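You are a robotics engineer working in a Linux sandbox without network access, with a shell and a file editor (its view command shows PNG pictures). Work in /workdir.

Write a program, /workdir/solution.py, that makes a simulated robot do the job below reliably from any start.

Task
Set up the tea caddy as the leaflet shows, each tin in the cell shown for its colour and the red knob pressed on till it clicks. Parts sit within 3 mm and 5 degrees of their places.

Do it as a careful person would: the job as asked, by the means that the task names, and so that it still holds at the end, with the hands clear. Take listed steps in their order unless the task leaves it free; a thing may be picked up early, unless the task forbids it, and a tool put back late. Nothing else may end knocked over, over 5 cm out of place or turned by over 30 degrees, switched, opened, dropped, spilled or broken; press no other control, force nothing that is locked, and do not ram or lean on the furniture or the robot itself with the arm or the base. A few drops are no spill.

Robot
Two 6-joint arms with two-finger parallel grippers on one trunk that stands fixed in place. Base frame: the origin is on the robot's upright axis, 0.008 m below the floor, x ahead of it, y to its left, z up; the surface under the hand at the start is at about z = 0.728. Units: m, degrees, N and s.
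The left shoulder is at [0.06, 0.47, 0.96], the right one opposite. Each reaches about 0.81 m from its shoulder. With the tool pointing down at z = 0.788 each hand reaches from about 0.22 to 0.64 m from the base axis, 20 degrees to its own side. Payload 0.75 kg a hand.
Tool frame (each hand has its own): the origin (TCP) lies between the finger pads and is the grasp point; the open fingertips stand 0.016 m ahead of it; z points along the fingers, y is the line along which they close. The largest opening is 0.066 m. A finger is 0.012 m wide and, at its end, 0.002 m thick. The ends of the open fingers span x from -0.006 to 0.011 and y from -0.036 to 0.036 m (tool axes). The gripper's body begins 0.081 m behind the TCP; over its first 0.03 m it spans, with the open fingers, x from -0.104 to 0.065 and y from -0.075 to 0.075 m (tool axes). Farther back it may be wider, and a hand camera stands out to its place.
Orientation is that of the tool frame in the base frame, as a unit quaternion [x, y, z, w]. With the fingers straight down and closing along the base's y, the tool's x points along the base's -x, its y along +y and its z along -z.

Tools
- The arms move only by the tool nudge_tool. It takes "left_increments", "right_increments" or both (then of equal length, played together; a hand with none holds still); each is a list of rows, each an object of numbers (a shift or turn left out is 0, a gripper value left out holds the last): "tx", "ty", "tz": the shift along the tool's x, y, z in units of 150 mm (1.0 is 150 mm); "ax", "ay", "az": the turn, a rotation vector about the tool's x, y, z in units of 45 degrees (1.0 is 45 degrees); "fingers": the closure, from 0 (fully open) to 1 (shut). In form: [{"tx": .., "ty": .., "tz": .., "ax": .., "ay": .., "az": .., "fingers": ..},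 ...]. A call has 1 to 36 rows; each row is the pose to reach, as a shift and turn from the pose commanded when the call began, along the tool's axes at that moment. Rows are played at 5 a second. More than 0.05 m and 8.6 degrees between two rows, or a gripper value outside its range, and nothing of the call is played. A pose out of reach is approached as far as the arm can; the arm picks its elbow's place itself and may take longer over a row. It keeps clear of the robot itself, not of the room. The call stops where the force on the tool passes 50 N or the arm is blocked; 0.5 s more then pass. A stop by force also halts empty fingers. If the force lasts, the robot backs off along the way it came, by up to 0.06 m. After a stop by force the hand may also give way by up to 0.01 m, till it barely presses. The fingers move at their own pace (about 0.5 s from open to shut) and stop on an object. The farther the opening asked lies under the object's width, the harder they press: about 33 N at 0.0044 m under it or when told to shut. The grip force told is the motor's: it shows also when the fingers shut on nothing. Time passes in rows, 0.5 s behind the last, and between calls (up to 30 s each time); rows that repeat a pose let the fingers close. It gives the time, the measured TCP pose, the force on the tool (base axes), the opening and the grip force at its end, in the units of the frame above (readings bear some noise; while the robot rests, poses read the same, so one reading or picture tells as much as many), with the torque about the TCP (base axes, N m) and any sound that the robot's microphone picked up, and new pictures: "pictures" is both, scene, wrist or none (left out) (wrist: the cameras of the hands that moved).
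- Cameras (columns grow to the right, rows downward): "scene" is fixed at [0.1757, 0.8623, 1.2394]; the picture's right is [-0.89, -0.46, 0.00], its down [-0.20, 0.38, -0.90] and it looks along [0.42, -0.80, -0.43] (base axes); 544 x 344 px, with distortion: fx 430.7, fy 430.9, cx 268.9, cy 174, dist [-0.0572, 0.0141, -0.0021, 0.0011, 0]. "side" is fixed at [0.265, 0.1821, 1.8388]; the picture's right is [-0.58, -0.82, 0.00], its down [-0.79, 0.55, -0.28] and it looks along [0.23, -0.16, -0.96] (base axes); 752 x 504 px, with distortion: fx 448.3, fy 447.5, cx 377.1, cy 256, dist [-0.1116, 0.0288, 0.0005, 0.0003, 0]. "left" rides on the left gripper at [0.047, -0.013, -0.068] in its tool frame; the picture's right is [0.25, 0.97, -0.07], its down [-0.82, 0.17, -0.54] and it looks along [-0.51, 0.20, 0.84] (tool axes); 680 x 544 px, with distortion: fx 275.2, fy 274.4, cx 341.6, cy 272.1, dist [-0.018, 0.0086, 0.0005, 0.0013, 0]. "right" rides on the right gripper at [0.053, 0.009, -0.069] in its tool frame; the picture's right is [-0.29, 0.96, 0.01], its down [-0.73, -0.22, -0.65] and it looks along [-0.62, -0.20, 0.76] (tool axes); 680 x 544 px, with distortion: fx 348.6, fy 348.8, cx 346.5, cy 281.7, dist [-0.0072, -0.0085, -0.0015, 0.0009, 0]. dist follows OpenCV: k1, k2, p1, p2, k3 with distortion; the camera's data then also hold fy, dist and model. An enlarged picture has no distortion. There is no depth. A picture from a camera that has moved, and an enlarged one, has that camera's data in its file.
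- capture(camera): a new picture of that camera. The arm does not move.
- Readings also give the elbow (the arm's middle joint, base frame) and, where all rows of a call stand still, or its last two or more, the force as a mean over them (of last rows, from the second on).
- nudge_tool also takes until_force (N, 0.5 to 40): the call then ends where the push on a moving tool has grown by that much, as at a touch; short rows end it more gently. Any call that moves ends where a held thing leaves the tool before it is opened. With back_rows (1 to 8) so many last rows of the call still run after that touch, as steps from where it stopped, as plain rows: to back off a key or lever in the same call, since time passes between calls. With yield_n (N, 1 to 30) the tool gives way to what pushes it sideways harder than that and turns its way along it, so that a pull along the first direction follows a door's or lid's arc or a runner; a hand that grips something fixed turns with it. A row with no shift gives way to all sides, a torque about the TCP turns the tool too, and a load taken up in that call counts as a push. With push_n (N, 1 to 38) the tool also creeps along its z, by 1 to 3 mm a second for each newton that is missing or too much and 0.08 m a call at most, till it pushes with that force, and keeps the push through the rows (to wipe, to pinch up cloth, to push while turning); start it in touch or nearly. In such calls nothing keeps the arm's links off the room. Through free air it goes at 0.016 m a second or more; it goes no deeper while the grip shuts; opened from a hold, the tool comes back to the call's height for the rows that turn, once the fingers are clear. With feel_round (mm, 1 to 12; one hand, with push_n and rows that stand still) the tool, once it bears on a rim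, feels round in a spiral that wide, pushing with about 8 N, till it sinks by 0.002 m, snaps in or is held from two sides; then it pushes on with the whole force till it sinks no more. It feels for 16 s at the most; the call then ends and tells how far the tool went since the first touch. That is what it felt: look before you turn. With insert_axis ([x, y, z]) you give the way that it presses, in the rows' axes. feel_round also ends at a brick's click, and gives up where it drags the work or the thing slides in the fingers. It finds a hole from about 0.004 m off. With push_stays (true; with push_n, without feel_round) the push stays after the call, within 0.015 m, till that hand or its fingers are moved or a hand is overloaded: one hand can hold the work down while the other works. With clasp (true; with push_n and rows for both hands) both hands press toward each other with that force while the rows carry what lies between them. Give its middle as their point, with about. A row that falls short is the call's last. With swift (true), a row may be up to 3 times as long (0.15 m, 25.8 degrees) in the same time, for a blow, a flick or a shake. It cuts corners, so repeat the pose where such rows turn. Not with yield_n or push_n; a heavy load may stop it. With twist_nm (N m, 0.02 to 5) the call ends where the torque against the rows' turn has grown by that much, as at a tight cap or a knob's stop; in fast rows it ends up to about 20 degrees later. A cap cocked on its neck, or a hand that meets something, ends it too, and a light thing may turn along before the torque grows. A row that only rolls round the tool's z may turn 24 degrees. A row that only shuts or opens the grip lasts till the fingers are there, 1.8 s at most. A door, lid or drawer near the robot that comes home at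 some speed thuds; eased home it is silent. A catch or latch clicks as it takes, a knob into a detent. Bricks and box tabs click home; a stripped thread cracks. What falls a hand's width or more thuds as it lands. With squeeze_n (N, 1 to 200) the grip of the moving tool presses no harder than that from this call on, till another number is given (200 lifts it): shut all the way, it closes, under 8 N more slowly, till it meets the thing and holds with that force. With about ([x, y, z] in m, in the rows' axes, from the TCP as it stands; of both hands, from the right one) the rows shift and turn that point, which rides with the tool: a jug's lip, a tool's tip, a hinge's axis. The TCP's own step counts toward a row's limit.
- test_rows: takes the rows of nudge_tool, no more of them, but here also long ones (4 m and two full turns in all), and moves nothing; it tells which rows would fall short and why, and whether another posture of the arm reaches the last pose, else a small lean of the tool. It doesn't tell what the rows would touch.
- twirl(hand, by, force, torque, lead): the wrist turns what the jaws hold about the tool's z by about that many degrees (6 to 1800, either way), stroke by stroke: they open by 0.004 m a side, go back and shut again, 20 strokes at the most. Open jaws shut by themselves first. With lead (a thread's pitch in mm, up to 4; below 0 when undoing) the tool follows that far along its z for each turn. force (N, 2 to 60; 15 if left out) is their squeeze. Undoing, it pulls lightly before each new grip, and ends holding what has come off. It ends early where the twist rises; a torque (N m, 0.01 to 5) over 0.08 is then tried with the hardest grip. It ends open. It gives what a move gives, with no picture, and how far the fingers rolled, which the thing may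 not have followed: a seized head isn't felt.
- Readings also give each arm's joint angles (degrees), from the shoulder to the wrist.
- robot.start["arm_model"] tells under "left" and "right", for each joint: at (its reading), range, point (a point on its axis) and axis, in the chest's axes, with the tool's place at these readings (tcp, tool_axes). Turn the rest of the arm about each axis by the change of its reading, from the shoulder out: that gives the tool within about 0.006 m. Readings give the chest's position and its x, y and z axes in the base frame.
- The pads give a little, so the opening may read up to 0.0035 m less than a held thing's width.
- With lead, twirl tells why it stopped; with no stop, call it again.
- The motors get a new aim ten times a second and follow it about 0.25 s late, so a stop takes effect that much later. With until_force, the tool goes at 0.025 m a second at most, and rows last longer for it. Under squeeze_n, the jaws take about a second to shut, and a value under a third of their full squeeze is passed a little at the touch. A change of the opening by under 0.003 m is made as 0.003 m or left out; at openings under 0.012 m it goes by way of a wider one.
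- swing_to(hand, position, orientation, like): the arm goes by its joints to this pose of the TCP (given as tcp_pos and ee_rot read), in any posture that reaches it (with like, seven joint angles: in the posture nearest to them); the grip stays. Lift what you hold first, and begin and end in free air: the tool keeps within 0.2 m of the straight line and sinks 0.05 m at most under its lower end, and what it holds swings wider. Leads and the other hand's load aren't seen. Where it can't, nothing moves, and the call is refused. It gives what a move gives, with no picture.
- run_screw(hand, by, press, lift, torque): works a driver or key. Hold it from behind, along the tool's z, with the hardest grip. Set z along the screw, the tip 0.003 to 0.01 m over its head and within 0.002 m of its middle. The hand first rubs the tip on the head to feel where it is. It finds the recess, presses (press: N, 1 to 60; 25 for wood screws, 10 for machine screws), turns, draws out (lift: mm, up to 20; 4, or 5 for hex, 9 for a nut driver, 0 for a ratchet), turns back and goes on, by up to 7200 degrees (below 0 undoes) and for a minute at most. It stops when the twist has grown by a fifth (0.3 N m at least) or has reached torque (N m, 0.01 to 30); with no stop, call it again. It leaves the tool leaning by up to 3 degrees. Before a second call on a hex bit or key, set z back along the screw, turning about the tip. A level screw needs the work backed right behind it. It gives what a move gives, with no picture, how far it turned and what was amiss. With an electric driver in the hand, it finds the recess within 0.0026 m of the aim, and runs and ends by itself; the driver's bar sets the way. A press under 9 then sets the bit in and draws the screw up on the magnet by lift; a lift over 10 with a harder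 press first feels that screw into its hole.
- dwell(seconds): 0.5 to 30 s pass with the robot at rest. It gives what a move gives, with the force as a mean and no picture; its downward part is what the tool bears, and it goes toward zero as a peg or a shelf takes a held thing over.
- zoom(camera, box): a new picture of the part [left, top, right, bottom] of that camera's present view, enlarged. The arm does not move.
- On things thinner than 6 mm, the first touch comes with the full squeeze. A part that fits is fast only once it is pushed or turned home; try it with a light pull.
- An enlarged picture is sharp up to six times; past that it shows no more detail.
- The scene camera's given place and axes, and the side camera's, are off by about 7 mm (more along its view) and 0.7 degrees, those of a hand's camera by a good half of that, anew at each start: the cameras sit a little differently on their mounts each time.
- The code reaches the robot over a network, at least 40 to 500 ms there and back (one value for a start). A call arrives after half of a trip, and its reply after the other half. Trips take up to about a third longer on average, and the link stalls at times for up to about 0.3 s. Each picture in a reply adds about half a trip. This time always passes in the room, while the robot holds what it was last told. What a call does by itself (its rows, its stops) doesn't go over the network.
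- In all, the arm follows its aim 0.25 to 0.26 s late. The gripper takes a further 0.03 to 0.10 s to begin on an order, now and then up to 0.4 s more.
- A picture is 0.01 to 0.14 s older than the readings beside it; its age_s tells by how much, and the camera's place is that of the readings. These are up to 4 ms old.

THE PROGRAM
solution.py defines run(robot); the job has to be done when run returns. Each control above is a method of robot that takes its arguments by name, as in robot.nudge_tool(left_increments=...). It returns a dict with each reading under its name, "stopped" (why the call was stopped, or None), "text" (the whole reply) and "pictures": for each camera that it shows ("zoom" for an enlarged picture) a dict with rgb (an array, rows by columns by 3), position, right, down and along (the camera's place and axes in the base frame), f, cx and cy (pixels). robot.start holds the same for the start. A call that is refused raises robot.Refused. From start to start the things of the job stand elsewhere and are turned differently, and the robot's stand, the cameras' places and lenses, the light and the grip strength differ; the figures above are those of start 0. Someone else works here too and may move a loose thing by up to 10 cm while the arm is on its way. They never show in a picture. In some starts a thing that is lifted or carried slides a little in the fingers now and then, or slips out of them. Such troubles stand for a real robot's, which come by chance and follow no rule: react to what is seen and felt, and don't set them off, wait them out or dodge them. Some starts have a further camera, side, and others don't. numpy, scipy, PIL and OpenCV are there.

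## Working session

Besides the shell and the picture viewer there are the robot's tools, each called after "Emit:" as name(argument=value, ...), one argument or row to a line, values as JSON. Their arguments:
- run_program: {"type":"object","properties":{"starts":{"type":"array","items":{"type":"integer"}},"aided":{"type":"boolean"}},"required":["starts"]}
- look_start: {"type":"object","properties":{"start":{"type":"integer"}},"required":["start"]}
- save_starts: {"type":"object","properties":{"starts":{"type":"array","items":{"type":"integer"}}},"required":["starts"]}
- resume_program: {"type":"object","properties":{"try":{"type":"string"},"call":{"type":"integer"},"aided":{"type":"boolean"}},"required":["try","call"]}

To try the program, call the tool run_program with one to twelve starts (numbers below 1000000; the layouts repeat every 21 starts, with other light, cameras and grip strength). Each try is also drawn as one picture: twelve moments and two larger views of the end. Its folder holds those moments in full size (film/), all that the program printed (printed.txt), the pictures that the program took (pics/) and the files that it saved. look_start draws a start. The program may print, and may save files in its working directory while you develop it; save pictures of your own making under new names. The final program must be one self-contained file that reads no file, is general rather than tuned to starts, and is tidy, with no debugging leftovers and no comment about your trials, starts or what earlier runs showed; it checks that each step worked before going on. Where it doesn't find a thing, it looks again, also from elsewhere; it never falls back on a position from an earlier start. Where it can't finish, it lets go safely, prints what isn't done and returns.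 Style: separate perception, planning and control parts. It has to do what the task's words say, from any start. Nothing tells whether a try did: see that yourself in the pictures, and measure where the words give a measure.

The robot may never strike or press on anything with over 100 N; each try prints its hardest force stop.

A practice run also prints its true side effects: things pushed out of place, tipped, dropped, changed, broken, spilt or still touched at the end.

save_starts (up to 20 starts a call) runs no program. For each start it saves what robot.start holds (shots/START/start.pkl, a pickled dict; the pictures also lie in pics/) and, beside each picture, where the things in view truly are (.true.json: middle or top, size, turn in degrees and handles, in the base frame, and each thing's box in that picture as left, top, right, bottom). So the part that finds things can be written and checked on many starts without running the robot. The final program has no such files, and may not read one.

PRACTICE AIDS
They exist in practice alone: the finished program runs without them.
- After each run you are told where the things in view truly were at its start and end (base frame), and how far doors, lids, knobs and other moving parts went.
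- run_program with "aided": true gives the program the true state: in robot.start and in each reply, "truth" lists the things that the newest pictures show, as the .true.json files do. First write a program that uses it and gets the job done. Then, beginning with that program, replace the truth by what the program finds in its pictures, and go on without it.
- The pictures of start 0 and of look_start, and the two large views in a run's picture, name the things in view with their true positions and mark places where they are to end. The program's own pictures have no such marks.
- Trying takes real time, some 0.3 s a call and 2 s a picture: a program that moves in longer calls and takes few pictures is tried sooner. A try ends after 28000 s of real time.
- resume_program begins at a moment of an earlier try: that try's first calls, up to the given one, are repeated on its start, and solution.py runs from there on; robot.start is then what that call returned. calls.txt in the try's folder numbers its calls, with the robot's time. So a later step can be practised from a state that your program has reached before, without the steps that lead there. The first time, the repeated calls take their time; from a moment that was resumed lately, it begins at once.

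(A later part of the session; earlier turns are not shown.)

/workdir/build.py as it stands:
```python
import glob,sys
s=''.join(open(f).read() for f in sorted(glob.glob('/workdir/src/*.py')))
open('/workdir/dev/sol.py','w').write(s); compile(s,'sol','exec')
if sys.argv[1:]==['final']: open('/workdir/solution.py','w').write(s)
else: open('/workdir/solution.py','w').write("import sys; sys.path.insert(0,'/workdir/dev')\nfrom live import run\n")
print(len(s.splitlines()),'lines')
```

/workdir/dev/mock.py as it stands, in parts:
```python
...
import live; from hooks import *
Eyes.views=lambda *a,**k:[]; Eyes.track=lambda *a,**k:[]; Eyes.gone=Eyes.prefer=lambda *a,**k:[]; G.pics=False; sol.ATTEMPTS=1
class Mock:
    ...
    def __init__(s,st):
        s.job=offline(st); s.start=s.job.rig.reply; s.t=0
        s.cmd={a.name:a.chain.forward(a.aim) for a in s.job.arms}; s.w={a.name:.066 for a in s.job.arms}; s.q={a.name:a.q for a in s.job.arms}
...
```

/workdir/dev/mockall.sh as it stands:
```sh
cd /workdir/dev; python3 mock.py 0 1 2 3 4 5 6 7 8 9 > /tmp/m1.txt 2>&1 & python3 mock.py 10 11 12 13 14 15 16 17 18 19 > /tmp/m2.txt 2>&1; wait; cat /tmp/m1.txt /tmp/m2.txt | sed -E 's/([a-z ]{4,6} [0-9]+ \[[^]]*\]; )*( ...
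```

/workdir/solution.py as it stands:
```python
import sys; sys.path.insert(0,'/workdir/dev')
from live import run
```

```bash
cd /workdir && cat src/h_planning.py
```

```text
# =============================================================================
# Planning: grips, viewpoints and routes that keep clear of everything
# =============================================================================

class Obstacles:
    def __init__(self, bodies, floor):
        self.bodies, self.floor = bodies, floor
        self.skins = [body.outside(body.shape.skin) for body in bodies]
        self.lo, self.hi = (np.reshape([f(skin, axis=0) for skin in self.skins], (-1, 3)) for f in (np.min, np.max))

    def gap(self, bodies, most):
        """The least distance between the bodies and the obstacles, counted up to `most`."""
        for body in bodies:
            skin = body.outside(body.shape.skin)
            lo, hi = skin.min(0) - most, skin.max(0) + most
            most = min(most, skin[:, 2].min() - self.floor)
            for k in np.flatnonzero(np.all((self.lo < hi) & (self.hi > lo), axis=1)):
                mine = skin[np.all((skin > self.lo[k] - most) & (skin < self.hi[k] + most), axis=1)]
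                theirs = self.skins[k][np.all((self.skins[k] > lo) & (self.skins[k] < hi), axis=1)]
                most = min(self.bodies[k].distance(mine).min(initial=most), body.distance(theirs).min(initial=most))
                if most < -2 * MM:
                    return float(most)
        return float(most)


def pinch(point, azimuth, lean):
    """The tool's pose when it pinches a point from above, leaning along the azimuth."""
    R = turn(Z * azimuth * DEG) @ turn(Y * (180 - lean) * DEG)
    return pose(R, point - R @ PINCH)


def spun(T, count=24):
    return [T @ pose(turn(Z * 2 * np.pi * k / count)) for k in range(count)]


class Station:
    """Where a part is taken or left: its equally good poses, the hand's way out, and the fingers' opening."""

    def __init__(self, poses, way_out, width, ignore=(), crowd=()):
        self.poses, self.way_out, self.width, self.ignore, self.crowd = poses, way_out, width, ignore, crowd


class Planner:
    def __init__(self, world, arms):
        self.world, self.arms = world, arms
        self.variety, self.dice = 0, np.random.default_rng(0)

    def whim(self):
        """A random extra cost, so that a choice that has failed repeatedly isn't made again."""
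        return self.variety * self.dice.random()

    def obstacles(self, arm=None, ignore=(), crowd=()):
        """All things but those in this arm's hand; with an arm, also the other arm."""
        bodies = [b for b in self.world.known if b not in ignore and not (arm and b.rides_on(arm.tool))]
        others = [b for other in self.arms if arm and other is not arm for b in other.bodies]
        return Obstacles([*bodies, *others, *crowd, self.world.trunk], self.world.table)

    @staticmethod
    def ghost(arm, T, width=None):
        return Limb(arm.chain, arm.chain.readings_for(T), arm.width if width is None else width)

    def _best_stand(self, arm, grip, station, obstacles, bound):
        """The cheapest of a station's poses for this grip, if one costs less than the bound."""
        options = []
        for T in station.poses:
            strain = arm.chain.strain(T @ grip)
            if strain <= 1:
                strain = max(strain, arm.chain.strain(shift(station.way_out) @ T @ grip))
            if strain <= 1:
                options.append((0.5 * strain ** 2 + 0.03 * abs(arm.chain.solve(T @ grip)[5])
                                + 0.3 * (1 + (T @ grip)[2, 2]), T))
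        best = None
        for cost, T in sorted(options, key=lambda option: option[0]):
            if cost >= bound:
                break
            gap = 10 * MM
            for share in (0, 0.4, 1):
                gap = obstacles.gap(self.ghost(arm, shift(share * station.way_out) @ T @ grip, station.width).outer, gap)
                total = cost + ((10 * MM - gap) / (6 * MM)) ** 3 if gap > -2 * MM else np.inf
                if total >= bound:
                    break
            else:
                bound, best = total, T
        return bound, best

    def choose(self, arm, part, grips, stations, bound=20.0):
        """The best of the (cost, grip) pairs: its whole cost, the grip and the part's pose at each station."""
        obstacles = [self.obstacles(None, (part, *station.ignore), station.crowd) for station in stations]
        best = None
        for cost, grip in sorted(((cost + self.whim(), grip) for cost, grip in grips), key=lambda option: option[0]):
            poses = []
            while cost < bound and len(poses) < len(stations):
                more, T = self._best_stand(arm, grip, stations[len(poses)], obstacles[len(poses)], bound - cost)
                cost = np.inf if T is None else cost + more
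                poses.append(T)
            if cost < bound:
                bound, best = cost, (cost, grip, poses)
        return best

    def _waypoints(self, chain, corners):
        """Joint readings, a row apart, along straight lines in joint space."""
        path = [corners[0]]
        for a, b in zip(corners, corners[1:]):
            poses = [chain.forward(q) for q in np.linspace(a, b, 7)]
            steps = np.array([difference(A, B) for A, B in zip(poses, poses[1:])])
            rows = max(6 * np.linalg.norm(steps[:, :3], axis=1).max() / 0.03,
                       6 * np.linalg.norm(steps[:, 3:], axis=1).max() / (6.5 * DEG), np.abs(b - a).max() / (8 * DEG))
            path += list(np.linspace(a, b, int(np.ceil(rows - 0.01)) + 1)[1:])
        return path

    def route(self, arm, goal, width=None):
        """A path to the goal: straight if that is free, else raised and drawn in toward the shoulder."""
        chain, obstacles = arm.chain, self.obstacles(arm)
        ghost = Limb(chain, arm.q, max(arm.width, width or 0))
        load = [b.copy_at(b.local, ghost.tool) for b in self.world.known if b.parent is arm.tool]

        def gap(q):
            ghost.q = q
            ghost.place()
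            return obstacles.gap(load + ghost.outer, 25 * MM)

        def lifted(q, rise, draw):
            T = shift(rise * Z) @ chain.forward(q)
            w = chain.wrist(T)
            out = min(max(norm(w[:2]) - draw, min(norm(w[:2]), 0.3)), np.sqrt(max(REACH ** 2 - w[2] ** 2, 0.04)))
            q = chain.solve(shift((out / norm(w[:2]) - 1) * w * (1, 1, 0)) @ T)
            return np.clip(q, chain.limits[:, 0] + 4 * DEG, chain.limits[:, 1] - 4 * DEG)

        start, end, floor = arm.q, chain.readings_for(goal), self.world.floor
        rising = bool(self.world.missing) and min(arm.tool.p[2], goal[2, 3]) < floor + 40 * MM
        obstacles.floor = self.world.table if rising else floor
        ends = [(chain.forward(q)[:3, 3], gap(q) - 2 * MM) for q in (start, end)]
        if ends[1][1] < -3 * MM:
            return None
        top = max(p[2] for p, _ in ends)
        legs = [(start, ends[0][0], 0.4), (start, ends[0][0], 1), (end, ends[1][0], 1), (end, ends[1][0], 0.4)]
        ways = [[lifted(q, share * max(top + rise - p[2], 0), draw * (share == 1)) for q, p, share in legs]
                for draw in (0, 0.12) for rise in (-0.12, -0.06, 0, 0.04, 0.08, 0.13, 0.2) if top + rise > floor]
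        best, most, least = None, -np.inf, min(5 * MM, *(g for _, g in ends))
        for corners in ways if rising else [[], *ways]:
            path, spare = self._waypoints(chain, [start, *corners, end]), 0
            for q in path[1:-1]:
                found = gap(q)
                need = min(22 * MM, *(g + 0.15 * norm(ghost.tool.p - p) for p, g in ends))
                spare = min(spare, found - need)
                if spare <= most or found < least:
                    break
            else:
                best, most = path[1:] or path, spare
                if spare == 0:
                    break
        return best

    @staticmethod
    def gaze(chain, eye, target, roll):
        """The tool's pose with its camera at eye and the target just beyond the fingertips in the picture."""
        sight, wanted = unit(PINCH + 11 * MM * X - chain.mount[:3, 3]), unit(np.subtract(target, eye))
        out = np.subtract(eye, chain.shoulder)
        R = turn(Z * (np.arctan2(out[1], out[0]) + roll * DEG)) @ turn(Y * np.pi)
        R = turn(unit(np.cross(R @ sight, wanted)) * np.arccos(np.clip(R @ sight @ wanted, -1, 1))) @ R
        return pose(R, eye - R @ chain.mount[:3, 3])

    def viewpoints(self, arm, points, distance, elevation, crowd=(), ignore=(), along=None):
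        """Tool poses from which this arm sees the points, the best first.

        crowd: bodies that will be near. along: a line along which to look, if that can be done.
        """
        chain, target = arm.chain, points.mean(0)
        things = [b for b in [*self.world.known, self.world.trunk, *crowd] if b not in ignore and not b.rides_on(arm.tool)]
        obstacles, options = Obstacles(things, self.world.floor), []
        for azimuth, rise, far in itertools.product(range(0, 360, 20), (-12, 0, 12, 24), (1, 1.25, 1.6)):
            eye = target + far * distance * turn(Z * azimuth * DEG) @ turn(-Y * (elevation + rise) * DEG) @ X
            if norm(eye - chain.shoulder) > REACH + 0.12:
                continue
            cost = 4 * np.mean(first_hits(eye, points, things)[0] < 1) + abs(rise) / 24 + 2 * (far - 1) + 2 * self.whim()
            if along is not None:
                cost += 6 * max(0.65 - abs(unit(eye - target) @ along), 0)
            for roll in range(-120, 121, 40):
                T = self.gaze(chain, eye, target, roll)
                if chain.strain(T) < 0.7:
                    options.append((cost + 0.25 * np.abs(chain.solve(T) - arm.q).max(), T))
        for _, T in sorted(options, key=lambda option: option[0]):
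            if obstacles.gap(self.ghost(arm, T, OPENING).outer, 40 * MM) > 35 * MM:
                yield T


# Camera places (left arm; mirrored for the right), points looked at, the hand's roll and opening.
SURVEY = [((0.36, 0.42, 1.20), (0.50, 0.38), 0, 66), ((0.48, 0.34, 1.20), (0.62, 0.28), 70, 66),
          ((0.46, 0.24, 1.12), (0.60, 0.02), -50, 48), ((0.39, 0.14, 1.10), (0.62, 0.00), 30, 66),
          ((0.32, 0.08, 1.08), (0.62, 0.00), 80, 30), ((0.27, 0.22, 1.21), (0.48, 0.04), -10, 66),
          ((0.30, 0.30, 1.08), (0.62, 0.02), 0, 48)]


def work_place(planner, caddy):
    """A pose of the caddy in which both hands can work on it from above."""
    world, small, places = planner.world, planner.world.small, []
    rest = planner.obstacles(ignore=[*world.group(caddy), *small, *(arm.held for arm in planner.arms)])
    rest.floor = 0
    for x, y, yaw in itertools.product(np.arange(0.265, 0.34, 0.01), np.arange(-0.02, 0.07, 0.02), (-100, -90, -80)):
        ghost = caddy.copy_at(pose(turn(Z * yaw * DEG), (x, y, world.table)))
        gap = rest.gap([ghost], 50 * MM)
        near = [b for b in small if ghost.distance(b.outside(b.shape.skin)).min() < 20 * MM]
        if gap > 8 * MM:
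            places.append((((50 * MM - gap) / (20 * MM)) ** 2 + len(near) + ((y - 0.02) / 0.04) ** 2
                           + ((x - 0.29) / 0.04) ** 2 + abs(yaw + 90) / 20, ghost.T))
    if not places:
        raise Trouble("there is no room for the caddy")
    return min(places, key=lambda place: place[0])[1]


def plan_carry(planner, caddy, goal):
    """The caddy's poses on a way over all things, and each hand's grip; None if a hand can't manage."""
    obstacles = planner.obstacles(ignore=planner.world.group(caddy))

    def height(T):
        clear = (h for h in np.arange(20, 130, 5) * MM if obstacles.gap([caddy.copy_at(shift(h * Z) @ T)], 15 * MM) > 14 * MM)
        return next(clear, 130 * MM)

    flat = [between(caddy.T, goal, share) for share in np.linspace(0, 1, 12)]
    heights, grips = list(map(height, flat[1:-1])), {}
    way = [shift(max(heights[max(k - 3, 0):k + 2]) * Z) @ T for k, T in enumerate(flat)]
    for arm in planner.arms:
        bound = 20.0
        for cost, grip in post_grips(caddy, -arm.chain.side):
            thickness = (POST if abs(grip[0, 1]) > 0.5 else 43.8) * MM * caddy.scale
            ends = [Station([T], -55 * MM * (T @ grip)[:3, 2], min(thickness + 24 * MM, OPENING)) for T in (caddy.T, goal)]
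            joints = np.array([arm.chain.solve(T @ grip) for T in way])
            if np.abs(np.diff(joints, axis=0)).max() < 25 * DEG:
                plan = planner.choose(arm, caddy, [(cost, grip)], ends + [Station([T], 0 * Z, thickness) for T in way[::2]], bound)
                if plan:
                    bound, grips[arm] = plan[0], (grip, ends[0], thickness)
    return (way, grips) if len(grips) == 2 else None


def plan_drawing(planner, body, awkwardness):
    """A one-handed slide through free room to where the body's awkwardness (m) is least."""
    obstacles = planner.obstacles(ignore=planner.world.group(body))
    obstacles.floor, options = 0, []
    for x, y, yaw in itertools.product(np.arange(-0.12, 0.13, 0.02), np.arange(-0.12, 0.13, 0.02), (-20, -10, 0, 10, 20)):
        ghost = body.copy_at(pose(turn(Z * yaw * DEG), body.middle + (x, y, 0)) @ shift(-body.middle) @ body.T)
        if over_table(ghost.outside(body.shape.vertices) - 0.05 * X).all():
            options.append((awkwardness(ghost) + 0.1 * np.hypot(x, y) + abs(yaw) * MM, ghost.T))
    room = min(obstacles.gap([body], 12 * MM) - 2 * MM, 10 * MM)
    for _, goal in sorted(options, key=lambda option: option[0]):
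        if obstacles.gap([body.copy_at(between(body.T, goal, share)) for share in (1, 0.75, 0.5, 0.25)], 12 * MM) > room:
            moves = [move for move in (plan_slide(planner, arm, body, goal) for arm in planner.arms) if move]
            if moves:
                return min(moves, key=lambda move: move.cost)
    raise Trouble(f"the hands can't reach the {body.name}")


def plan_drawing_near(planner, caddy):
    """A slide after which both hands reach the caddy's posts better."""
    return plan_drawing(planner, caddy, lambda ghost: max(
        norm(ghost.at(-arm.chain.side * LENGTH, 0, HOLE) - arm.chain.shoulder) for arm in planner.arms))


def plan_drawing_clear(planner, rod):
    """A slide that brings the middle of a fallen rod out into the open, within the right hand's reach."""
    others = np.vstack(planner.obstacles(ignore=[rod]).skins)[:, :2]

    def awkwardness(ghost):
        room = np.linalg.norm(others - ghost.middle[:2], axis=1).min()
        return 2 * max(0.1 - room, 0) + max(abs(norm(ghost.middle - planner.arms[1].chain.shoulder) - 0.5) - 0.1, 0)

    return plan_drawing(planner, rod, awkwardness)


def post_grips(caddy, end):
    x = end * (LENGTH + POST / 2) * MM * caddy.scale
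    return [((lean / 35) ** 2 + 0.3 * (azimuth % 180 == 0), pinch(np.array([x, 0, 118 * MM * caddy.scale]), azimuth, lean))
            for azimuth in (0, 90, 180, 270) for lean in range(-70, 71, 7)]


def grips_on(part):
    """The ways to hold a part, as pairs of a cost and the tool's pose in the part's frame."""
    top = part.shape.vertices[:, 2].max() * part.scale
    if part.shape in (TIN, KNOB):
        depth = (18 if part.shape is TIN else 11) * MM
        if part.upright:
            return [((lean / 35) ** 2, pinch((top - depth) * Z, 0, lean)) for lean in range(-84, 85, 7)]
        return [(abs(lean) / 90, pinch(np.interp(abs(lean), (70, 110), (top - depth, depth)) * Z, 0, lean))
                for lean in range(-175, 180, 10)]
    places = {SHORT: (-19, 19, -30, 30, -40, 40), LONG: (-19, 19, -30, 30), CARD: (0, -25, 25)}[part.shape]
    return [(abs(x) / 40 + (lean / 30) ** 2 + 0.2 * (x * np.cos(azimuth * DEG) < 0),
             pinch(np.array([x * MM, 0, top - 14 * MM]), azimuth, lean))
            for x in places for azimuth in (0, 180) for lean in range(-56, 57, 8)]


def edge_grips(plate):
    """Grips across the height of a divider that lies flat."""
    return [(abs(x) / 40 + (lean / 30) ** 2, pose(turn(X * np.pi / 2), (plate.shape.centre + x * MM * X) * plate.scale)
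             @ pinch(np.zeros(3), azimuth, lean))
            for x in (-24, 24, -42, 42) for azimuth in (0, 180) for lean in range(-48, 49, 8) if plate.shape is not CARD]


def thickness_of(part, grip=pose()):
    """What lies between the pads, with the tool at this pose in the part's frame."""
    plate = DIVIDER_HEIGHT if abs(grip[2, 1]) > 0.7 else PLATE
    size = {TIN: 2 * TIN_RADIUS, KNOB: 2 * KNOB_RADIUS, ROD: 2 * ROD_RADIUS, RACK: 12, CADDY: 10}.get(part.shape, plate)
    return size * MM * part.scale


def twins(part, T):
    """The poses in which a part looks the same as at T."""
    return spun(T, 24 if isinstance(part.shape, Turned) else 1 if part.shape is CARD else 2)


def source_of(part):
    rise, room = {LONG: (85, 8), TIN: (45, 22), KNOB: (45, 24), ROD: (45, 20)}.get(part.shape, (40, 8))
    if part.parent is not None and part.parent.shape is CADDY:
        rise, room = 65, 8
    return Station(twins(part, part.T), rise * MM * Z, min(thickness_of(part) + room * MM, OPENING))


class Move:
    """A planned pick and place."""

    def __init__(self, arm, part, stations, plan):
        self.arm, self.part, self.source, self.target = arm, part, stations[0], stations[-1]
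        self.cost, self.grip, self.poses = plan


def plan_move(planner, arm, part, target, bound=20.0, grips=None):
    """A move of the part to the target; a part that is in the hand keeps its grip."""
    if arm.held is part:
        stations, grips = [target], [(0, inverse(part.local))]
    else:
        stations, grips = [source_of(part), target], grips or grips_on(part)
    plan = planner.choose(arm, part, grips, stations, bound)
    return plan and Move(arm, part, stations, plan)


def plan_lift(planner, arm, plate):
    """Any grip by which a fallen plate can be lifted."""
    upside_down = [(cost + 1, plate.flipped(pose()) @ grip) for cost, grip in grips_on(plate)]
    moves = []
    for grips in (grips_on(plate) + upside_down, edge_grips(plate)):
        if grips:
            stations = [Station(spun(plate.T, 2), 50 * MM * Z, min(thickness_of(plate, grips[0][1]) + 16 * MM, OPENING))]
            plan = planner.choose(arm, plate, grips, stations)
            moves += [Move(arm, plate, stations, plan)] if plan else []
    if not moves:
        raise Trouble(f"no grip for the {plate.name}")
    return min(moves, key=lambda move: move.cost)


def plan_exchange(planner, giver, taker, target):
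    """The taker's move with the giver's plate, from a pose in the air between the arms to the target."""
    plate, best = giver.held, None
    obstacles = planner.obstacles(ignore=[plate])
    for rise, yaw, roll in itertools.product((0.2, 0.27), range(0, 360, 30), (-45, 45, -65, 65, -25, 25, -85, 85)):
        T = pose(turn(Z * yaw * DEG) @ turn(X * roll * DEG), (0.45, 0, planner.world.table + rise)) @ shift(-plate.shape.centre)
        if giver.chain.strain(T @ inverse(plate.local)) < 0.8:
            offering = planner.ghost(giver, T @ inverse(plate.local), min(giver.width + 16 * MM, OPENING))
            if obstacles.gap([plate.copy_at(T), *offering.outer], 25 * MM) > 20 * MM:
                stations = [Station([T], 45 * MM * T[:3, 2], 24 * MM, crowd=offering.bodies), target]
                plan = planner.choose(taker, plate, grips_on(plate), stations, best.cost if best else 20)
                best = Move(taker, plate, stations, plan) if plan else best
    if best is None:
        raise Trouble(f"the hands can't pass the {plate.name}")
    return best


def free_spots(planner, part, arms, avoid=()):
    """Places on the table that these arms reach and that leave room round the part, the best first."""
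    world = planner.world
    grid = np.array([(x, y, world.table + 15 * MM) for x in np.arange(0.3, 0.63, 0.02) for y in np.arange(-0.5, 0.5, 0.02)])
    others = [b for b in [*world.known, *avoid] if b is not part and b.parent is None]
    room = np.min([np.linalg.norm((grid[:, None] - b.outside(b.shape.skin))[..., :2], axis=2).min(1) for b in others], axis=0)
    reach = np.max([np.linalg.norm((grid - arm.chain.shoulder)[:, :2], axis=1) for arm in arms], axis=0)
    cost = (np.maximum(0.1 - room, 0) / 0.03) ** 2 + (np.maximum(np.abs(reach - 0.46) - 0.08, 0) / 0.05) ** 2
    cost += np.linalg.norm(grid - part.p, axis=1) + 100 * (room < 0.045)
    while cost.min() < 100:
        spot = grid[np.argmin(cost)]
        yield shift((*spot[:2], world.table))
        cost += 100 * (np.linalg.norm(grid - spot, axis=1) < 0.05)


def parking_moves(planner, arm, part, arms, avoid=(), count=6):
    """Moves that stand the part on a free spot; failing that, a fallen part is laid there with its top toward the arm."""
    width = min(thickness_of(part) + 20 * MM, OPENING)
    laid = shift(thickness_of(part) / 2 * Z) @ LYING @ shift(-part.shape.centre * part.scale)
    for turns in [()] if part.upright else [(), (-30, 0, 30), (-90, -60, 60, 90), (-150, -120, 120, 150, 180)]:
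        for spot in itertools.islice(free_spots(planner, part, arms, avoid), count):
            toward = np.arctan2(*(arm.chain.shoulder - spot[:3, 3])[1::-1])
            poses = [T for yaw in turns for T in spun(spot @ pose(turn(Z * (toward + yaw * DEG))) @ laid)]
            move = plan_move(planner, arm, part, Station(poses or spun(spot), 45 * MM * Z, width), 9 if part.upright else 12)
            if move:
                yield move


def plan_handover(planner, giver, taker, part, target):
    """The giver's move to the spot from which the taker can best bring the part to the target."""
    def cost(move):
        stand = part.T, part.parent
        part.put(move.poses[-1])
        onward = plan_move(planner, taker, part, target, 10)
        part.put(*stand)
        return move.cost + 2 * onward.cost if onward else np.inf

    return min(parking_moves(planner, giver, part, planner.arms, count=14), key=cost, default=None)


def plan_access(planner, arm, part, arms, avoid=()):
    """A move that parks the part, or else one of the loose things that keep the hand from it."""
    small = [b for b in planner.world.small if b is not part and not arm.held]
    lane = [part.copy_at(shift(part.p + far * unit((arm.chain.shoulder - part.p) * (1, 1, 0))))
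            for far in (0, 0.06, 0.12, 0.18)]
    move = next(parking_moves(planner, arm, part, arms, avoid), None)
    for other in sorted(small, key=lambda b: norm(b.p - lane[1].p))[:3]:
        move = move or next(parking_moves(planner, arm, other, [arm], [*avoid, *lane]), None)
    if move is None:
        raise Trouble(f"the {arm.name} hand can't get at the {part.name}")
    return move


def plan_slide(planner, arm, body, goal):
    """A grip on the rod, a rail of the rack, or a wall or post of the caddy, by which it can be slid to the goal."""
    if body.shape is ROD:
        holds = [((0, 0, z), Z) for z in range(40, 310, 22)]
    elif body.shape is RACK:
        holds = [((x, y, 16), Y) for x in (-35, 35) for y in (-60, -20, 20, 60)]
    else:
        holds = [((x, y, RIM - 14), X) for x in (-97, -32, 32, 97) for y in (5 - WIDTH, WIDTH - 5) if y < 0 or abs(x) > 70]
        holds += [((end * (LENGTH + POST / 2), 0, 108), Y) for end in (-1, 1)]
    holds = [(body.at(*point), np.arctan2(*(body.T[:3, :3] @ along)[1::-1]) / DEG) for point, along in holds]
    grips = [((lean / 35) ** 2 + norm((point - body.middle)[:2]) / 0.04, inverse(body.T) @ pinch(point, azimuth + half, lean))
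             for point, azimuth in holds for half in (0, 180) for lean in range(-64, 65, 8)]
    stations = [Station([body.T], 45 * MM * Z, 30 * MM), Station([goal], 45 * MM * Z, 30 * MM, planner.world.group(body))]
    plan = planner.choose(arm, body, grips, stations)
    return plan and Move(arm, body, stations, plan)


def nearer_rack(planner, arm, rack, plate, target):
    """The nearest pose of the rack from which the hand can take this plate."""
    stand = rack.T
    for far in np.arange(0.02, 0.15, 0.01):
        goal = shift(far * unit((arm.chain.shoulder - plate.p) * (1, 1, 0))) @ stand
        rack.put(goal)
        move = plan_move(planner, arm, plate, target, 8)
        easy = move and arm.chain.strain(shift(move.source.way_out) @ move.poses[0] @ move.grip) < 0.8
        rack.put(stand)
        if easy:
            return goal
    raise Trouble(f"no grip for the {plate.name}")


def rod_seat(caddy, out=0.0):
    """The rod's pose in the caddy when it is drawn out by so many nominal mm."""
    return pose(turn(-Y * np.pi / 2), np.array([LENGTH + POST + ROD_HEAD + out, 0, HOLE]) * MM * caddy.scale)


def plan_threading(planner, caddy, rod):
    """The right hand's move through the first post, if still needed, and the left hand's through the second."""
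    left, right = planner.arms

    def grips(z, sign):
        return [(((lean - 22) / 15) ** 2, pinch(z * MM * rod.scale * Z, 0, side * (90 + sign * lean)))
                for side in (-1, 1) for lean in range(8, 44, 7)]

    def out(distance):
        return distance * MM * caddy.scale * caddy.T[:3, 0]

    width = thickness_of(rod) + 20 * MM
    for hold in [rod.inside(apply(right.tool.T, PINCH))[2] / MM] if right.held else (122, 140, 105, 158):
        halfway = hold - ROD_HEAD + 28
        target = Station(spun(caddy.T @ rod_seat(caddy, halfway)), out(ROD_LENGTH + 10 - halfway), width)
        through = not right.held and (planner.world.rod_to_go or np.inf) < halfway + 40
        first = None if through else plan_move(planner, right, rod, target, grips=grips(hold, 1))
        if first or through:
            crowd = planner.ghost(right, first.poses[-1] @ first.grip, width).bodies if first else []
            stations = [Station(spun(caddy.T @ rod_seat(caddy)), out(halfway), width, crowd=crowd)]
            plan = planner.choose(left, rod, grips(ROD_LENGTH - 68, -1), stations)
            if plan:
                return first, Move(left, rod, stations, plan)
    return None


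def plan_rod_home(planner, caddy, rod):
    """The left hand's move that takes the rod home along its axis, without spinning it."""
    home = caddy.T @ rod_seat(caddy)
    home = home @ pose(turn(Z * yaw_of(inverse(home) @ rod.T)))
    return Move(planner.arms[0], rod, [Station([home], 0 * Z, thickness_of(rod) + 20 * MM)], (0, inverse(rod.local), [home]))


def pressing_room():
    """A pressing hand's aim lies nearer to the trunk than the hand, and the robot keeps that aim off its trunk."""
    return [Body("trunk", TRUNK, "grey", shift(35 * MM * X))]


def plan_touch(planner, arm, part, z, facing):
    """How the fingertips get onto the end face of a round part that lies at z and faces up or down its axis."""
    point = (z * part.scale + facing * 2.2) * MM * Z
    grips = [((lean / 20) ** 2, pinch(point, 0, 90 - 90 * facing + lean)) for lean in range(-40, 41, 10)]
    stations = [Station(spun(part.T), facing * 35 * MM * part.T[:3, 2], 8 * MM, crowd=pressing_room())]
    plan = planner.choose(arm, part, grips, stations)
    if plan is None:
        raise Trouble(f"the {arm.name} hand can't press on the {part.name}")
    return Move(arm, part, stations, plan)
```

```bash
cd /workdir && cat src/d_world.py src/c_parts.py src/g_tracking.py; cat dev/hooks.py
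```

```text
class World:
    """What is known of the things on the table. They count as lost until they have been found."""

    def __init__(self):
        self.things, self.table, self.scale = [], TABLE_GUESS, 1.0
        self.trunk = Body("trunk", TRUNK, "grey", pose())
        self.caddy, self.rack = self._add("caddy", CADDY, "oak"), self._add("rack", RACK, "grey")
        self.shorts = [self._add("short divider", SHORT, "birch") for _ in range(3)]
        self.long, self.card = self._add("long divider", LONG, "birch"), self._add("card", CARD, "blue")
        self.plates = [*self.shorts, self.long, self.card]
        for plate in self.plates:
            plate.parent = self.rack
        self.rod, self.rest = self._add("rod", ROD, "oak"), self._add("rod's rest", REST, "grey")
        self.tins = {colour: self._add(colour + " tin", TIN, colour) for colour in TIN_COLOURS}
        self.knob = self._add("knob", KNOB, "red")

    def _add(self, name, shape, colour):
        self.things.append(Body(name, shape, colour, pose(turn(-Z * np.pi / 2))))
        self.things[-1].lost = True
        return self.things[-1]

    def measure(self):
        """The caddy tells the table's height and the size of all parts."""
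        self.table, self.scale = self.caddy.p[2], self.caddy.scale
        for body in self.things:
            body.scale = self.scale

    @property
    def known(self):
        return [body for body in self.things if not body.lost]

    @property
    def missing(self):
        return [body for body in self.things if body.lost]

    @property
    def small(self):
        """The tins and the knob, as far as they are loose on the table."""
        return [body for body in self.known if body.shape in (TIN, KNOB) and body.parent is None]

    @property
    def floor(self):
        """The hands stay above this height: over everything while something isn't found."""
        return self.table + (0.19 if self.missing else 0)

    def group(self, body):
        return [b for b in self.things if b.rides_on(body)]

    def lose(self, body):
        body.put(body.T)
        for b in self.group(body):
            b.lost = True

    def seat(self, x, y, z=FLOOR, yaw=0):
        return pose(turn(Z * yaw * DEG), np.array([x, y, z]) * MM * self.scale)

    def seats(self, shape):
        """The places in the caddy for parts of this shape; the cells back row first and from left to right."""
        return {SHORT: [self.seat(x, 0, yaw=90) for x in (PITCH, 0, -PITCH)], LONG: [self.seat(0, 0)],
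                CARD: [self.seat(0, POCKET, POCKET_FLOOR)],
                TIN: [self.seat((k % 4 - 1.5) * PITCH, (0.5 - k // 4) * PITCH) for k in range(8)]}.get(shape, [])

    @property
    def slots(self):
        return [self.seat(0, k * SLOT_PITCH, SLOT_FLOOR) for k in range(-2, 3)]

    @property
    def rod_to_go(self):
        """How far the rod is from home (nominal mm) once it lies in the first post's hole; else None."""
        hole = self.rod.inside(self.caddy.at(LENGTH + POST, 0, HOLE)) / MM
        return hole[2] - ROD_HEAD if norm(hole[:2]) < 6 and hole[2] < ROD_LENGTH else None

    def vacancies(self, body):
        """The body's last pose, and those of the free seats and slots into which it may have fallen."""
        poses = [self.caddy.T @ seat for seat in self.seats(body.shape) if not self.caddy.lost]
        poses += [self.rack.T @ slot for slot in self.slots if body in self.plates and not self.rack.lost]
        return [body.T] + [T for T in poses if not any(b.distance(apply(T, [(0.02, 0, 0.03)]))[0] < MM for b in self.known)]

    def carrier_of(self, body):
        """The caddy, the rack or the rod, if the body is in it or on it."""
        if body is self.knob and not self.rod.lost and norm(body.middle - self.rod.at(0, 0, ROD_LENGTH)) < 12 * MM:
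            return self.rod
        if body is self.rod and self.rod_to_go is not None:
            return self.caddy
        for carrier in (self.caddy, self.rack) if body.shape not in (CADDY, RACK, REST) else ():
            if not carrier.lost and np.all(np.abs(carrier.inside(body.middle)[:2]) < carrier.shape.vertices.max(0)[:2]):
                return carrier
        return None


# The caddy's x runs to the robot's right and its y to the back. Plates stand on their x axis.
LENGTH, WIDTH, RIM, FLOOR, POST, POST_TOP, HOLE = 137.9, 72.8, 55.0, 7.8, 10.0, 156.8, 135.1
PITCH, POCKET, POCKET_FLOOR = 65.0, 76.0, 30.0
PLATE, DIVIDER_HEIGHT, CARD_HEIGHT, SLOT_PITCH, SLOT_FLOOR = 5.0, 44.0, 115.0, 40.0, 8.0
TIN_RADIUS, TIN_HEIGHT = 23.8, 85.0
ROD_LENGTH, ROD_RADIUS, ROD_HEAD, ROD_STUB, ROD_AXIS = 329.0, 8.0, 20.0, 12.0, 25.0
KNOB_RADIUS, KNOB_HEIGHT = 14.0, 21.8


def caddy_shape(wall=5.9, liner=10.2, groove=3.25):
    boxes = [(-LENGTH, LENGTH, -WIDTH, WIDTH, 0, FLOOR), (-58, 58, 79.2, 84.7, POCKET_FLOOR, RIM),
             (-58, 58, WIDTH, 84.7, POCKET_FLOOR - 5, POCKET_FLOOR)]
    ribs = [-LENGTH + wall - groove, -PITCH, 0, PITCH, LENGTH - wall + groove]
    for s in (-1, 1):
        boxes += [(-LENGTH, LENGTH, s * (WIDTH - wall), s * WIDTH, FLOOR, RIM),
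                  (s * (LENGTH - wall), s * LENGTH, wall - WIDTH, WIDTH - wall, FLOOR, RIM),
                  (s * LENGTH, s * (LENGTH + POST), -21.9, 21.9, 0, POST_TOP),
                  (s * 51, s * 58, WIDTH, 79.2, POCKET_FLOOR, RIM)]
        boxes += [(a + groove, b - groove, s * (WIDTH - liner), s * (WIDTH - wall), FLOOR, RIM)
                  for a, b in zip(ribs, ribs[1:])]
        boxes += [(s * (LENGTH - liner), s * (LENGTH - wall), t * groove, t * (WIDTH - liner), FLOOR, RIM)
                  for t in (-1, 1)]
    shape = Blocks(boxes)
    for x in (-LENGTH - POST, -LENGTH, LENGTH, LENGTH + POST):
        shape.add_hole((x, 0, HOLE), 8.6)
    return shape


def plate_shape(length, height, notches=(), notch_z=(0, 0)):
    t, ends = PLATE / 2, [-length / 2 - 3, *notches, length / 2 + 3]
    whole = (notch_z[1], height) if notch_z[0] == 0 else (0, notch_z[0])
    teeth = [(a + 3, b - 3, -t, t, *notch_z) for a, b in zip(ends, ends[1:]) if notches]
    return Blocks([(-length / 2, length / 2, -t, t, *whole)] + teeth)


CADDY = caddy_shape()
SHORT = plate_shape(131.5, DIVIDER_HEIGHT, [0], (22, DIVIDER_HEIGHT))
LONG = plate_shape(261.5, DIVIDER_HEIGHT, [-PITCH, 0, PITCH], (0, 22))
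CARD = plate_shape(100, CARD_HEIGHT)
RACK = Blocks([(s * 29, s * 41, max(y + 3, -100), min(y + 37, 100), SLOT_FLOOR, 28) for s in (-1, 1) for y in range(-120, 81, 40)]
              + [(s * 29, s * 41, -100, 100, 0, SLOT_FLOOR) for s in (-1, 1)]
              + [(-29, 29, s * 88.5, s * 100, 0, SLOT_FLOOR) for s in (-1, 1)])
REST = Blocks([(s * 85, s * 97, -18, 18, 0, 16) for s in (-1, 1)] + [(-85, 85, -6, 6, 0, 5)]
              + [(s * 85, s * 97, t * 9, t * 18, 16, 24) for s in (-1, 1) for t in (-1, 1)])
TIN = Turned([[(TIN_RADIUS, 2.5), (TIN_RADIUS, TIN_HEIGHT - 1.5), (TIN_RADIUS - 1.5, TIN_HEIGHT)]])
TIN.add_band(TIN_RADIUS + 0.2, 65.7, 67.5)
ROD = Turned([[(10, 0), (14, 4), (14, ROD_HEAD)],
              [(ROD_RADIUS, ROD_HEAD), (ROD_RADIUS, ROD_LENGTH - ROD_STUB - 3), (6, ROD_LENGTH - ROD_STUB)],
              [(5.5, ROD_LENGTH - ROD_STUB), (5.5, ROD_LENGTH - 1.5), (4.2, ROD_LENGTH)]])
KNOB = Turned([[(KNOB_RADIUS, 0), (KNOB_RADIUS, KNOB_HEIGHT - 4), (10, KNOB_HEIGHT)]], spacing=2.0)
KNOB.add_bore(6)

# The gripper in tool axes; a finger's y counts outward from its pad.
PINCH = np.array([3.3, 0, 14]) * MM
FINGER_END = np.array([(-1.8, 0.2, 16.2), (8.4, 0.2, 16.2), (8.4, 1.9, 16.2), (-1.8, 1.9, 16.2),
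                       (-14, 3.3, -24), (20.7, 3.3, -24), (17, 18.4, -24), (-10.4, 18.4, -24)])
FINGER_ROOT = np.array([(-22, 5, -44), (27, 5, -44), (24, 26, -44), (-18, 26, -44),
                        (-20, 5, -75), (25, 5, -75), (23, 26, -75), (-16, 26, -75)])
FINGERS = [Shape([FINGER_END * (1, s, 1), np.vstack([FINGER_END[4:], FINGER_ROOT]) * (1, s, 1)],
                 lines=[(0, 1), (1, 2), (2, 3), (3, 0), (0, 4), (1, 5), (2, 6), (3, 7)]) for s in (-1, 1)]
LINKS = [Blocks([(-32, 32, -45, 45, 0, 330)], 50), Blocks([(-25, 25, -45, 45, 0, 315)], 50)]
OPENING = 66 * MM
TRUNK = Blocks([(-100, 175, -600, 600, 700, 845), (-100, 60, -70, 70, 835, 1600)]
               + [(-40, 150, s * 380, s * 560, 835, 1000) for s in (-1, 1)], 500)


def palm_shape(lens):
    x, y, z = lens / MM
    return Blocks([(-24, 30, -75, 75, -99, -75), (-28, 28, -30, 30, -215, -99), (-108, -28, -23, 23, -140, -98),
                   (30, x + 20, y - 15, y + 15, z - 22, z + 6)], 500)


class Unseen(Trouble):
    """A thing isn't where it was thought to be."""

    def __init__(self, body):
        super().__init__(f"the {body.name} isn't where it was expected")
        self.body = body


class Eyes:
    """Takes pictures with the hand cameras and keeps the world's poses up to date."""

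    def __init__(self, robot, world, arms):
        self.robot, self.world, self.arms = robot, world, arms

    def _other(self, arm):
        return self.arms[arm is self.arms[0]]

    def shot(self, arm):
        return Shot(self.robot.capture(camera=arm.name)["pictures"][arm.name], arm, self._other(arm))

    def views(self, arm, focus=None):
        """The arm's present view, and an enlargement around the focus points if that shows more."""
        masks = arm.fingers + self._other(arm).bodies
        views = [View(self.robot.capture(camera=arm.name)["pictures"][arm.name], arm.camera, masks)]
        if focus is not None:
            pixels, size = views[0].project(focus), views[0].size
            half = size / 2 * max(np.max((np.ptp(pixels, axis=0) + 50) / size), 0.25)
            if half[0] < 0.33 * size[0] and views[0].holds(pixels).any():
                middle = np.clip((pixels.min(0) + pixels.max(0)) / 2, half, size - half)
                box = [int(v) for v in np.r_[middle - half, middle + half]]
                views.append(View(self.robot.zoom(camera=arm.name, box=box)["pictures"]["zoom"], arm.camera, masks))
        return views

    def fit(self, views, loose, rounds=(1.0, 0.5, 0.2, 0.06)):
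        """Fit the loose bodies with the dividers that stand in them, and trim the poses of the hands that look."""
        bodies = [*loose, *(b for b in self.world.known if b.shape in (SHORT, LONG) and b.parent in loose and b not in loose)]
        looking = [arm for arm in self.arms if any(view.camera is arm.camera for view in views)]
        hands = {arm.tool: spreads(1.0, 0.3) for arm in looking}
        return Fit(list(itertools.product(views, bodies)), [*self.world.known, self.world.trunk], {**loose, **hands}, rounds)

    def track(self, views, loose, optional=(), least=0.4):
        """Update the loose bodies from the views; all but the optional ones have to show."""
        expected, best, most = {body: body.local for body in loose}, None, -1
        for wider in (1, 3):
            fit = self.fit(views, {body: wider * spread for body, spread in loose.items()})
            fit.undo()
            shares = {body: fit.support(body)[1] * (fit.support(body)[0] >= 8) for body in loose if body not in optional}
            if min(shares.values(), default=1) > most + 0.1 * (most >= least):
                best, most, weakest = fit, min(shares.values(), default=1), min(shares, key=shares.get, default=None)
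            if most > 0.7:
                break
        if most < least:
            raise Unseen(weakest)
        best.redo()
        for arm in self.arms:
            arm.adopt_trim()
        for body, local in expected.items():
            if body.parent and np.abs(apply(local, body.shape.vertices) - apply(body.local, body.shape.vertices)).max() > 2 * MM:
                self.prefer(views, body, local, 0.25 * loose[body])

    def evidence_for(self, views, part, local, spread, rounds=(1, 0.4)):
        """How well the part fits the views from this pose on, and the pose that it ends in."""
        before, part.local = part.local, local
        fit = Fit([(view, part) for view in views], [*self.world.known, self.world.trunk], {part: spread(part)}, rounds)
        found, part.local = part.local, before
        return fit.evidence(), found

    def prefer(self, views, part, local, spread):
        """A wide search may end on a neighbouring edge; take this other pose if it fits the views better."""
        options = [self.evidence_for(views, part, start, lambda _: spread) for start in (part.local, local)]
        part.local = max(options, key=lambda option: option[0])[1]

    def lies_otherwise(self, views, part):
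        """Try all the ways in which a tin or the knob can rest where it is; tell whether another one fits better."""
        def weigh(T, spread):
            evidence, T = self.evidence_for(views, part, T, lambda b: spread_about(b, shift(b.middle), spread), (1, 0.5, 0.15))
            return evidence * plausibility(T), T

        spot = shift((*part.middle[:2], self.world.table))
        ([standing], spread), (lying, lying_spread) = stances_of(part)
        options = [weigh(spot @ T, spread) for T in (standing, part.flipped(standing))]
        most, best = max(options + [weigh(spot @ T, lying_spread) for T in lying], key=lambda option: option[0])
        otherwise = best[:3, 2] @ part.T[:3, 2] < 0.95 and most > max(1.1 * weigh(part.T, spread)[0], CLEARLY)
        part.put(best if otherwise else part.T)
        return otherwise

    def gone(self, views, bodies, update=False):
        """Those of the bodies that these views should show, but don't."""
        missing = []
        for body in bodies:
            middle = shift(body.middle)
            turns = (0.1, 0.1, 0) if body.shape in (TIN, KNOB) else (0.1, 0.1, 2)
            fit = Fit(list(itertools.product(views, self.world.group(body))), [*self.world.known, self.world.trunk],
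                      {body: spread_about(body, middle, spreads((4, 4, 0.7), turns))})
            if sum(edges.proof.sum() for edges in fit.edges) > 14 and fit.support()[1] < 0.33:
                missing.append(body)
            if not update or body in missing:
                fit.undo()
        return missing

    def find_in_hand(self, arm, views, spread):
        """Search for a part that has slid or swivelled between the pads."""
        part, before, options = arm.held, arm.held.local, []
        for angle, drop in itertools.product(range(-60, 61, 12), (0, 10 * MM)):
            part.local = shift(PINCH - drop * arm.tool.T[2, :3]) @ pose(turn(Y * angle * DEG)) @ shift(-PINCH) @ before
            fit = self.fit(views, {part: 2 * spread})
            options.append((np.prod(fit.support()) * (fit.support()[1] > 0.4), part.local))
            fit.undo()
        part.local = max([(1, before), *options], key=lambda option: option[0])[1]
import sys,pickle,glob,time,traceback,functools
import sol; from truthy import *
sys.path.insert(0,'/workdir'); from mont import mont
np.set_printoptions(suppress=True,linewidth=200,precision=1)
_l=open('/workdir/dev/lib.py').read(); exec(_l[_l.index('def draw'):])
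class G: forces=[]; n=0; t=0; log=None; truth=None; pics=True; dump=False; job=None
def log(*a): print(f'{G.n} {G.t:.0f}s',*a,file=G.log,flush=True)
def v(x): return '['+' '.join(f'{k:.1f}' for k in x)+']'
U=spreads(1,1)
class Proxy:
    def __init__(s,r): s.r=r; s.start=r.start; s.Refused=r.Refused
    def __getattr__(s,k):
        if k.startswith('__'): raise AttributeError(k)
        def f(**kw):
            G.n+=1; r=getattr(s.r,k)(**kw); G.t=r.get('time',G.t)
            if r.get('truth'): G.truth=r['truth']
            odd=[l for l in r.get('text','').split('\n') if l and not l.startswith(('left_','right_','time','chest','truth')) and 'allow a turn' not in l]
            if odd and k in('nudge_tool','swing_to','dwell'): log('!!',str(odd)[:300],r.get('left_tcp_pos'),r.get('right_tcp_pos'))
            return r
        return f
    def __reduce__(s): return (int,())
def wrapm(cls,name,after=None,before=None):
    f=getattr(cls,name)
    @functools.wraps(f)
    def g(self,*a,**k):
        c=before(self,*a,**k) if before else None
        r=f(self,*a,**k)
        if after: after(self,r,c,*a,**k)
        return r
    setattr(cls,name,g)
def a_play(rig,r,c,aims,widths=None,**k):
    who=[f.name for f in traceback.extract_stack()[:-2] if f.name not in('g','follow')][-1]
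    for a in aims: log('   .',who,a.name[0],len(aims[a]),v(a.tool.p/MM),'over',v((a.chain.forward(a.aim)-a.chain.forward(a.neutral(a.q)))[:3,3]/MM),'w',round(a.width/MM,1),'F',v(rig.reply[a.name+'_force']))
wrapm(Rig,'play',a_play)
def a_settle(rig,r,n,arm,goal,within=0,points=PINCH,*a,**k): log('  settle',G.n-n,v(np.reshape(apply(arm.tool.T,points)-apply(goal,points),(-1,3)).mean(0)/MM),v(difference(goal,arm.tool.T)[3:]/DEG))
wrapm(Rig,'settle',a_settle,lambda *a,**k:G.n)
def a_feed(rig,r,n,arm,goal,way,point=PINCH,*a,**k): log('  feed',G.n-n,v((apply(arm.tool.T,point)-apply(goal,point))/MM))
wrapm(Rig,'feed',a_feed,lambda *a,**k:G.n)
def a_fit(eyes,fit,c,views,loose,*a,**k):
    who=[f.name for f in traceback.extract_stack()[:-2] if f.name not in('g','track')][-1]
    log('  fit',who,*[f'| {f.name} {"%d %.2f"%fit.support(f) if f in loose else ""} {v(difference(s,f.local)/U)}' for f,s in zip(fit.frames,fit.starts)])
    if G.dump or G.pics and min(fit.support(b)[1] for b in loose)<.4 and who!='find_in_hand': pickle.dump((views,list(loose),eyes.world),open(f'dump_{G.n:04d}.pkl','wb'))
    if G.pics: mont([draw(x,fit) for x in views],min(len(views),3),f'fit_{G.n:04d}.jpg')
wrapm(Eyes,'fit',a_fit)
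def announce(name):
    def before(job,*a,**k): log(name.upper(),*[x.name for x in a if hasattr(x,'name')])
    wrapm(Job,name,None,before)
def checkpoint(job,step):
    pickle.dump((job,step,G.n),open(f'ck_{G.t:.1f}_{G.n}.pkl','wb')); log('CHECKPOINT',step)
def begin(robot):
    G.log=open('log.txt','w'); P=Proxy(robot); step=0
    if type(robot).__name__=='Mock': G.job=robot.job; G.job.rig.robot=P; G.n=0; return P,G.job,1
    if robot.start.get('time',1)>0:
        for f in sorted(glob.glob(f'/workdir/runs/*/ck_{robot.start["time"]:.1f}_*.pkl'))[::-1]:
            job,step,G.n=pickle.load(open(f,'rb'))
            if norm(np.subtract(job.rig.reply['left_tcp_pos'],robot.start['left_tcp_pos']))<.002: break
        job.rig.robot=job.eyes.robot=P; job.world.trunk.shape=TRUNK
        for b in job.world.things:
            b.shape={'caddy':CADDY,'knob':KNOB,'rod':ROD,'card':CARD,'short divider':SHORT,'long divider':LONG,'rack':RACK,"rod's rest":REST}.get(b.name,TIN)
    else: job=Job(P)
    G.job=job; return P,job,step

import copyreg
_S={id(getattr(sol,n)):n for n in 'CADDY KNOB ROD CARD SHORT LONG RACK REST TIN TRUNK'.split()}
def _shape(n): return getattr(sol,n)
def _red(s): return (_shape,(_S[id(s)],)) if id(s) in _S else object.__reduce_ex__(s,2)
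for _c in(Blocks,Turned): copyreg.pickle(_c,_red)
```

```bash
cd /workdir && cp -r src bak/8 && sed -i 's/Eyes.gone=Eyes.prefer=lambda/Eyes.gone=Eyes.prefer=Eyes.lies_otherwise=lambda/; s/s.job=offline(st);/s.job=offline(st); s.job.surveyed=True;/' dev/mock.py && python3 build.py && time bash dev/mockall.sh
```

```text
2775 lines
## 0 l 46 lean 21 r 21 lean 0 DONE 359 sim 805s calls 359 cpu 16s
## 1 l 38 lean 14 r 17 lean 0 DONE 398 sim 896s calls 398 cpu 17s
## 2 l 46 lean 21 r 21 lean 0 DONE 375 sim 834s calls 375 cpu 18s
## 3 l 24 lean 14 r 19 lean 0 DONE 374 sim 799s calls 374 cpu 19s
## 4 l 24 lean 0 r 21 lean 0 DONE 439 sim 921s calls 439 cpu 18s
## 5 l 52 lean 28 r 26 lean 0 DONE 384 sim 816s calls 384 cpu 17s
## 6 l 43 lean 21 r 25 lean 0 DONE 396 sim 862s calls 396 cpu 19s
## 7 l 25 lean 21 r 24 lean 10 DONE 387 sim 847s calls 387 cpu 19s
## 8 l 45 lean 28 r 21 lean 0 DONE 399 sim 850s calls 399 cpu 16s
## 9 l 18 lean 7 r 26 lean 0 DONE 372 sim 811s calls 372 cpu 17s
## 10 l 26 lean 14 r 25 lean 0 DONE 373 sim 789s calls 373 cpu 17s
## 11 l 34 lean 14 r 30 lean 0 DONE 408 sim 857s calls 408 cpu 17s
## 12 l 45 lean 21 r 18 lean 0 DONE 370 sim 795s calls 370 cpu 16s
## 13 l 41 lean 28 r 23 lean 0 DONE 383 sim 836s calls 383 cpu 16s
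## 14 l 22 lean 7 r 26 lean 0 DONE 374 sim 795s calls 374 cpu 18s
## 15 l 41 lean 21 r 24 lean 0 DONE 372 sim 813s calls 372 cpu 18s
## 16 l 34 lean 21 r 20 lean 0 DONE 379 sim 812s calls 379 cpu 18s
## 17 8  caddy unseen. take<pick<slide<bring_caddy<prep| GAVE UP sim 22s calls 11 cpu 1s
## 18 l 34 lean 21 r 25 lean 0 DONE 443 sim 893s calls 443 cpu 22s
## 19 l 24 lean 7 r 26 lean 0 DONE 368 sim 787s calls 368 cpu 18s
real	2m57.282s
user	5m32.567s
sys	0m1.542s
```

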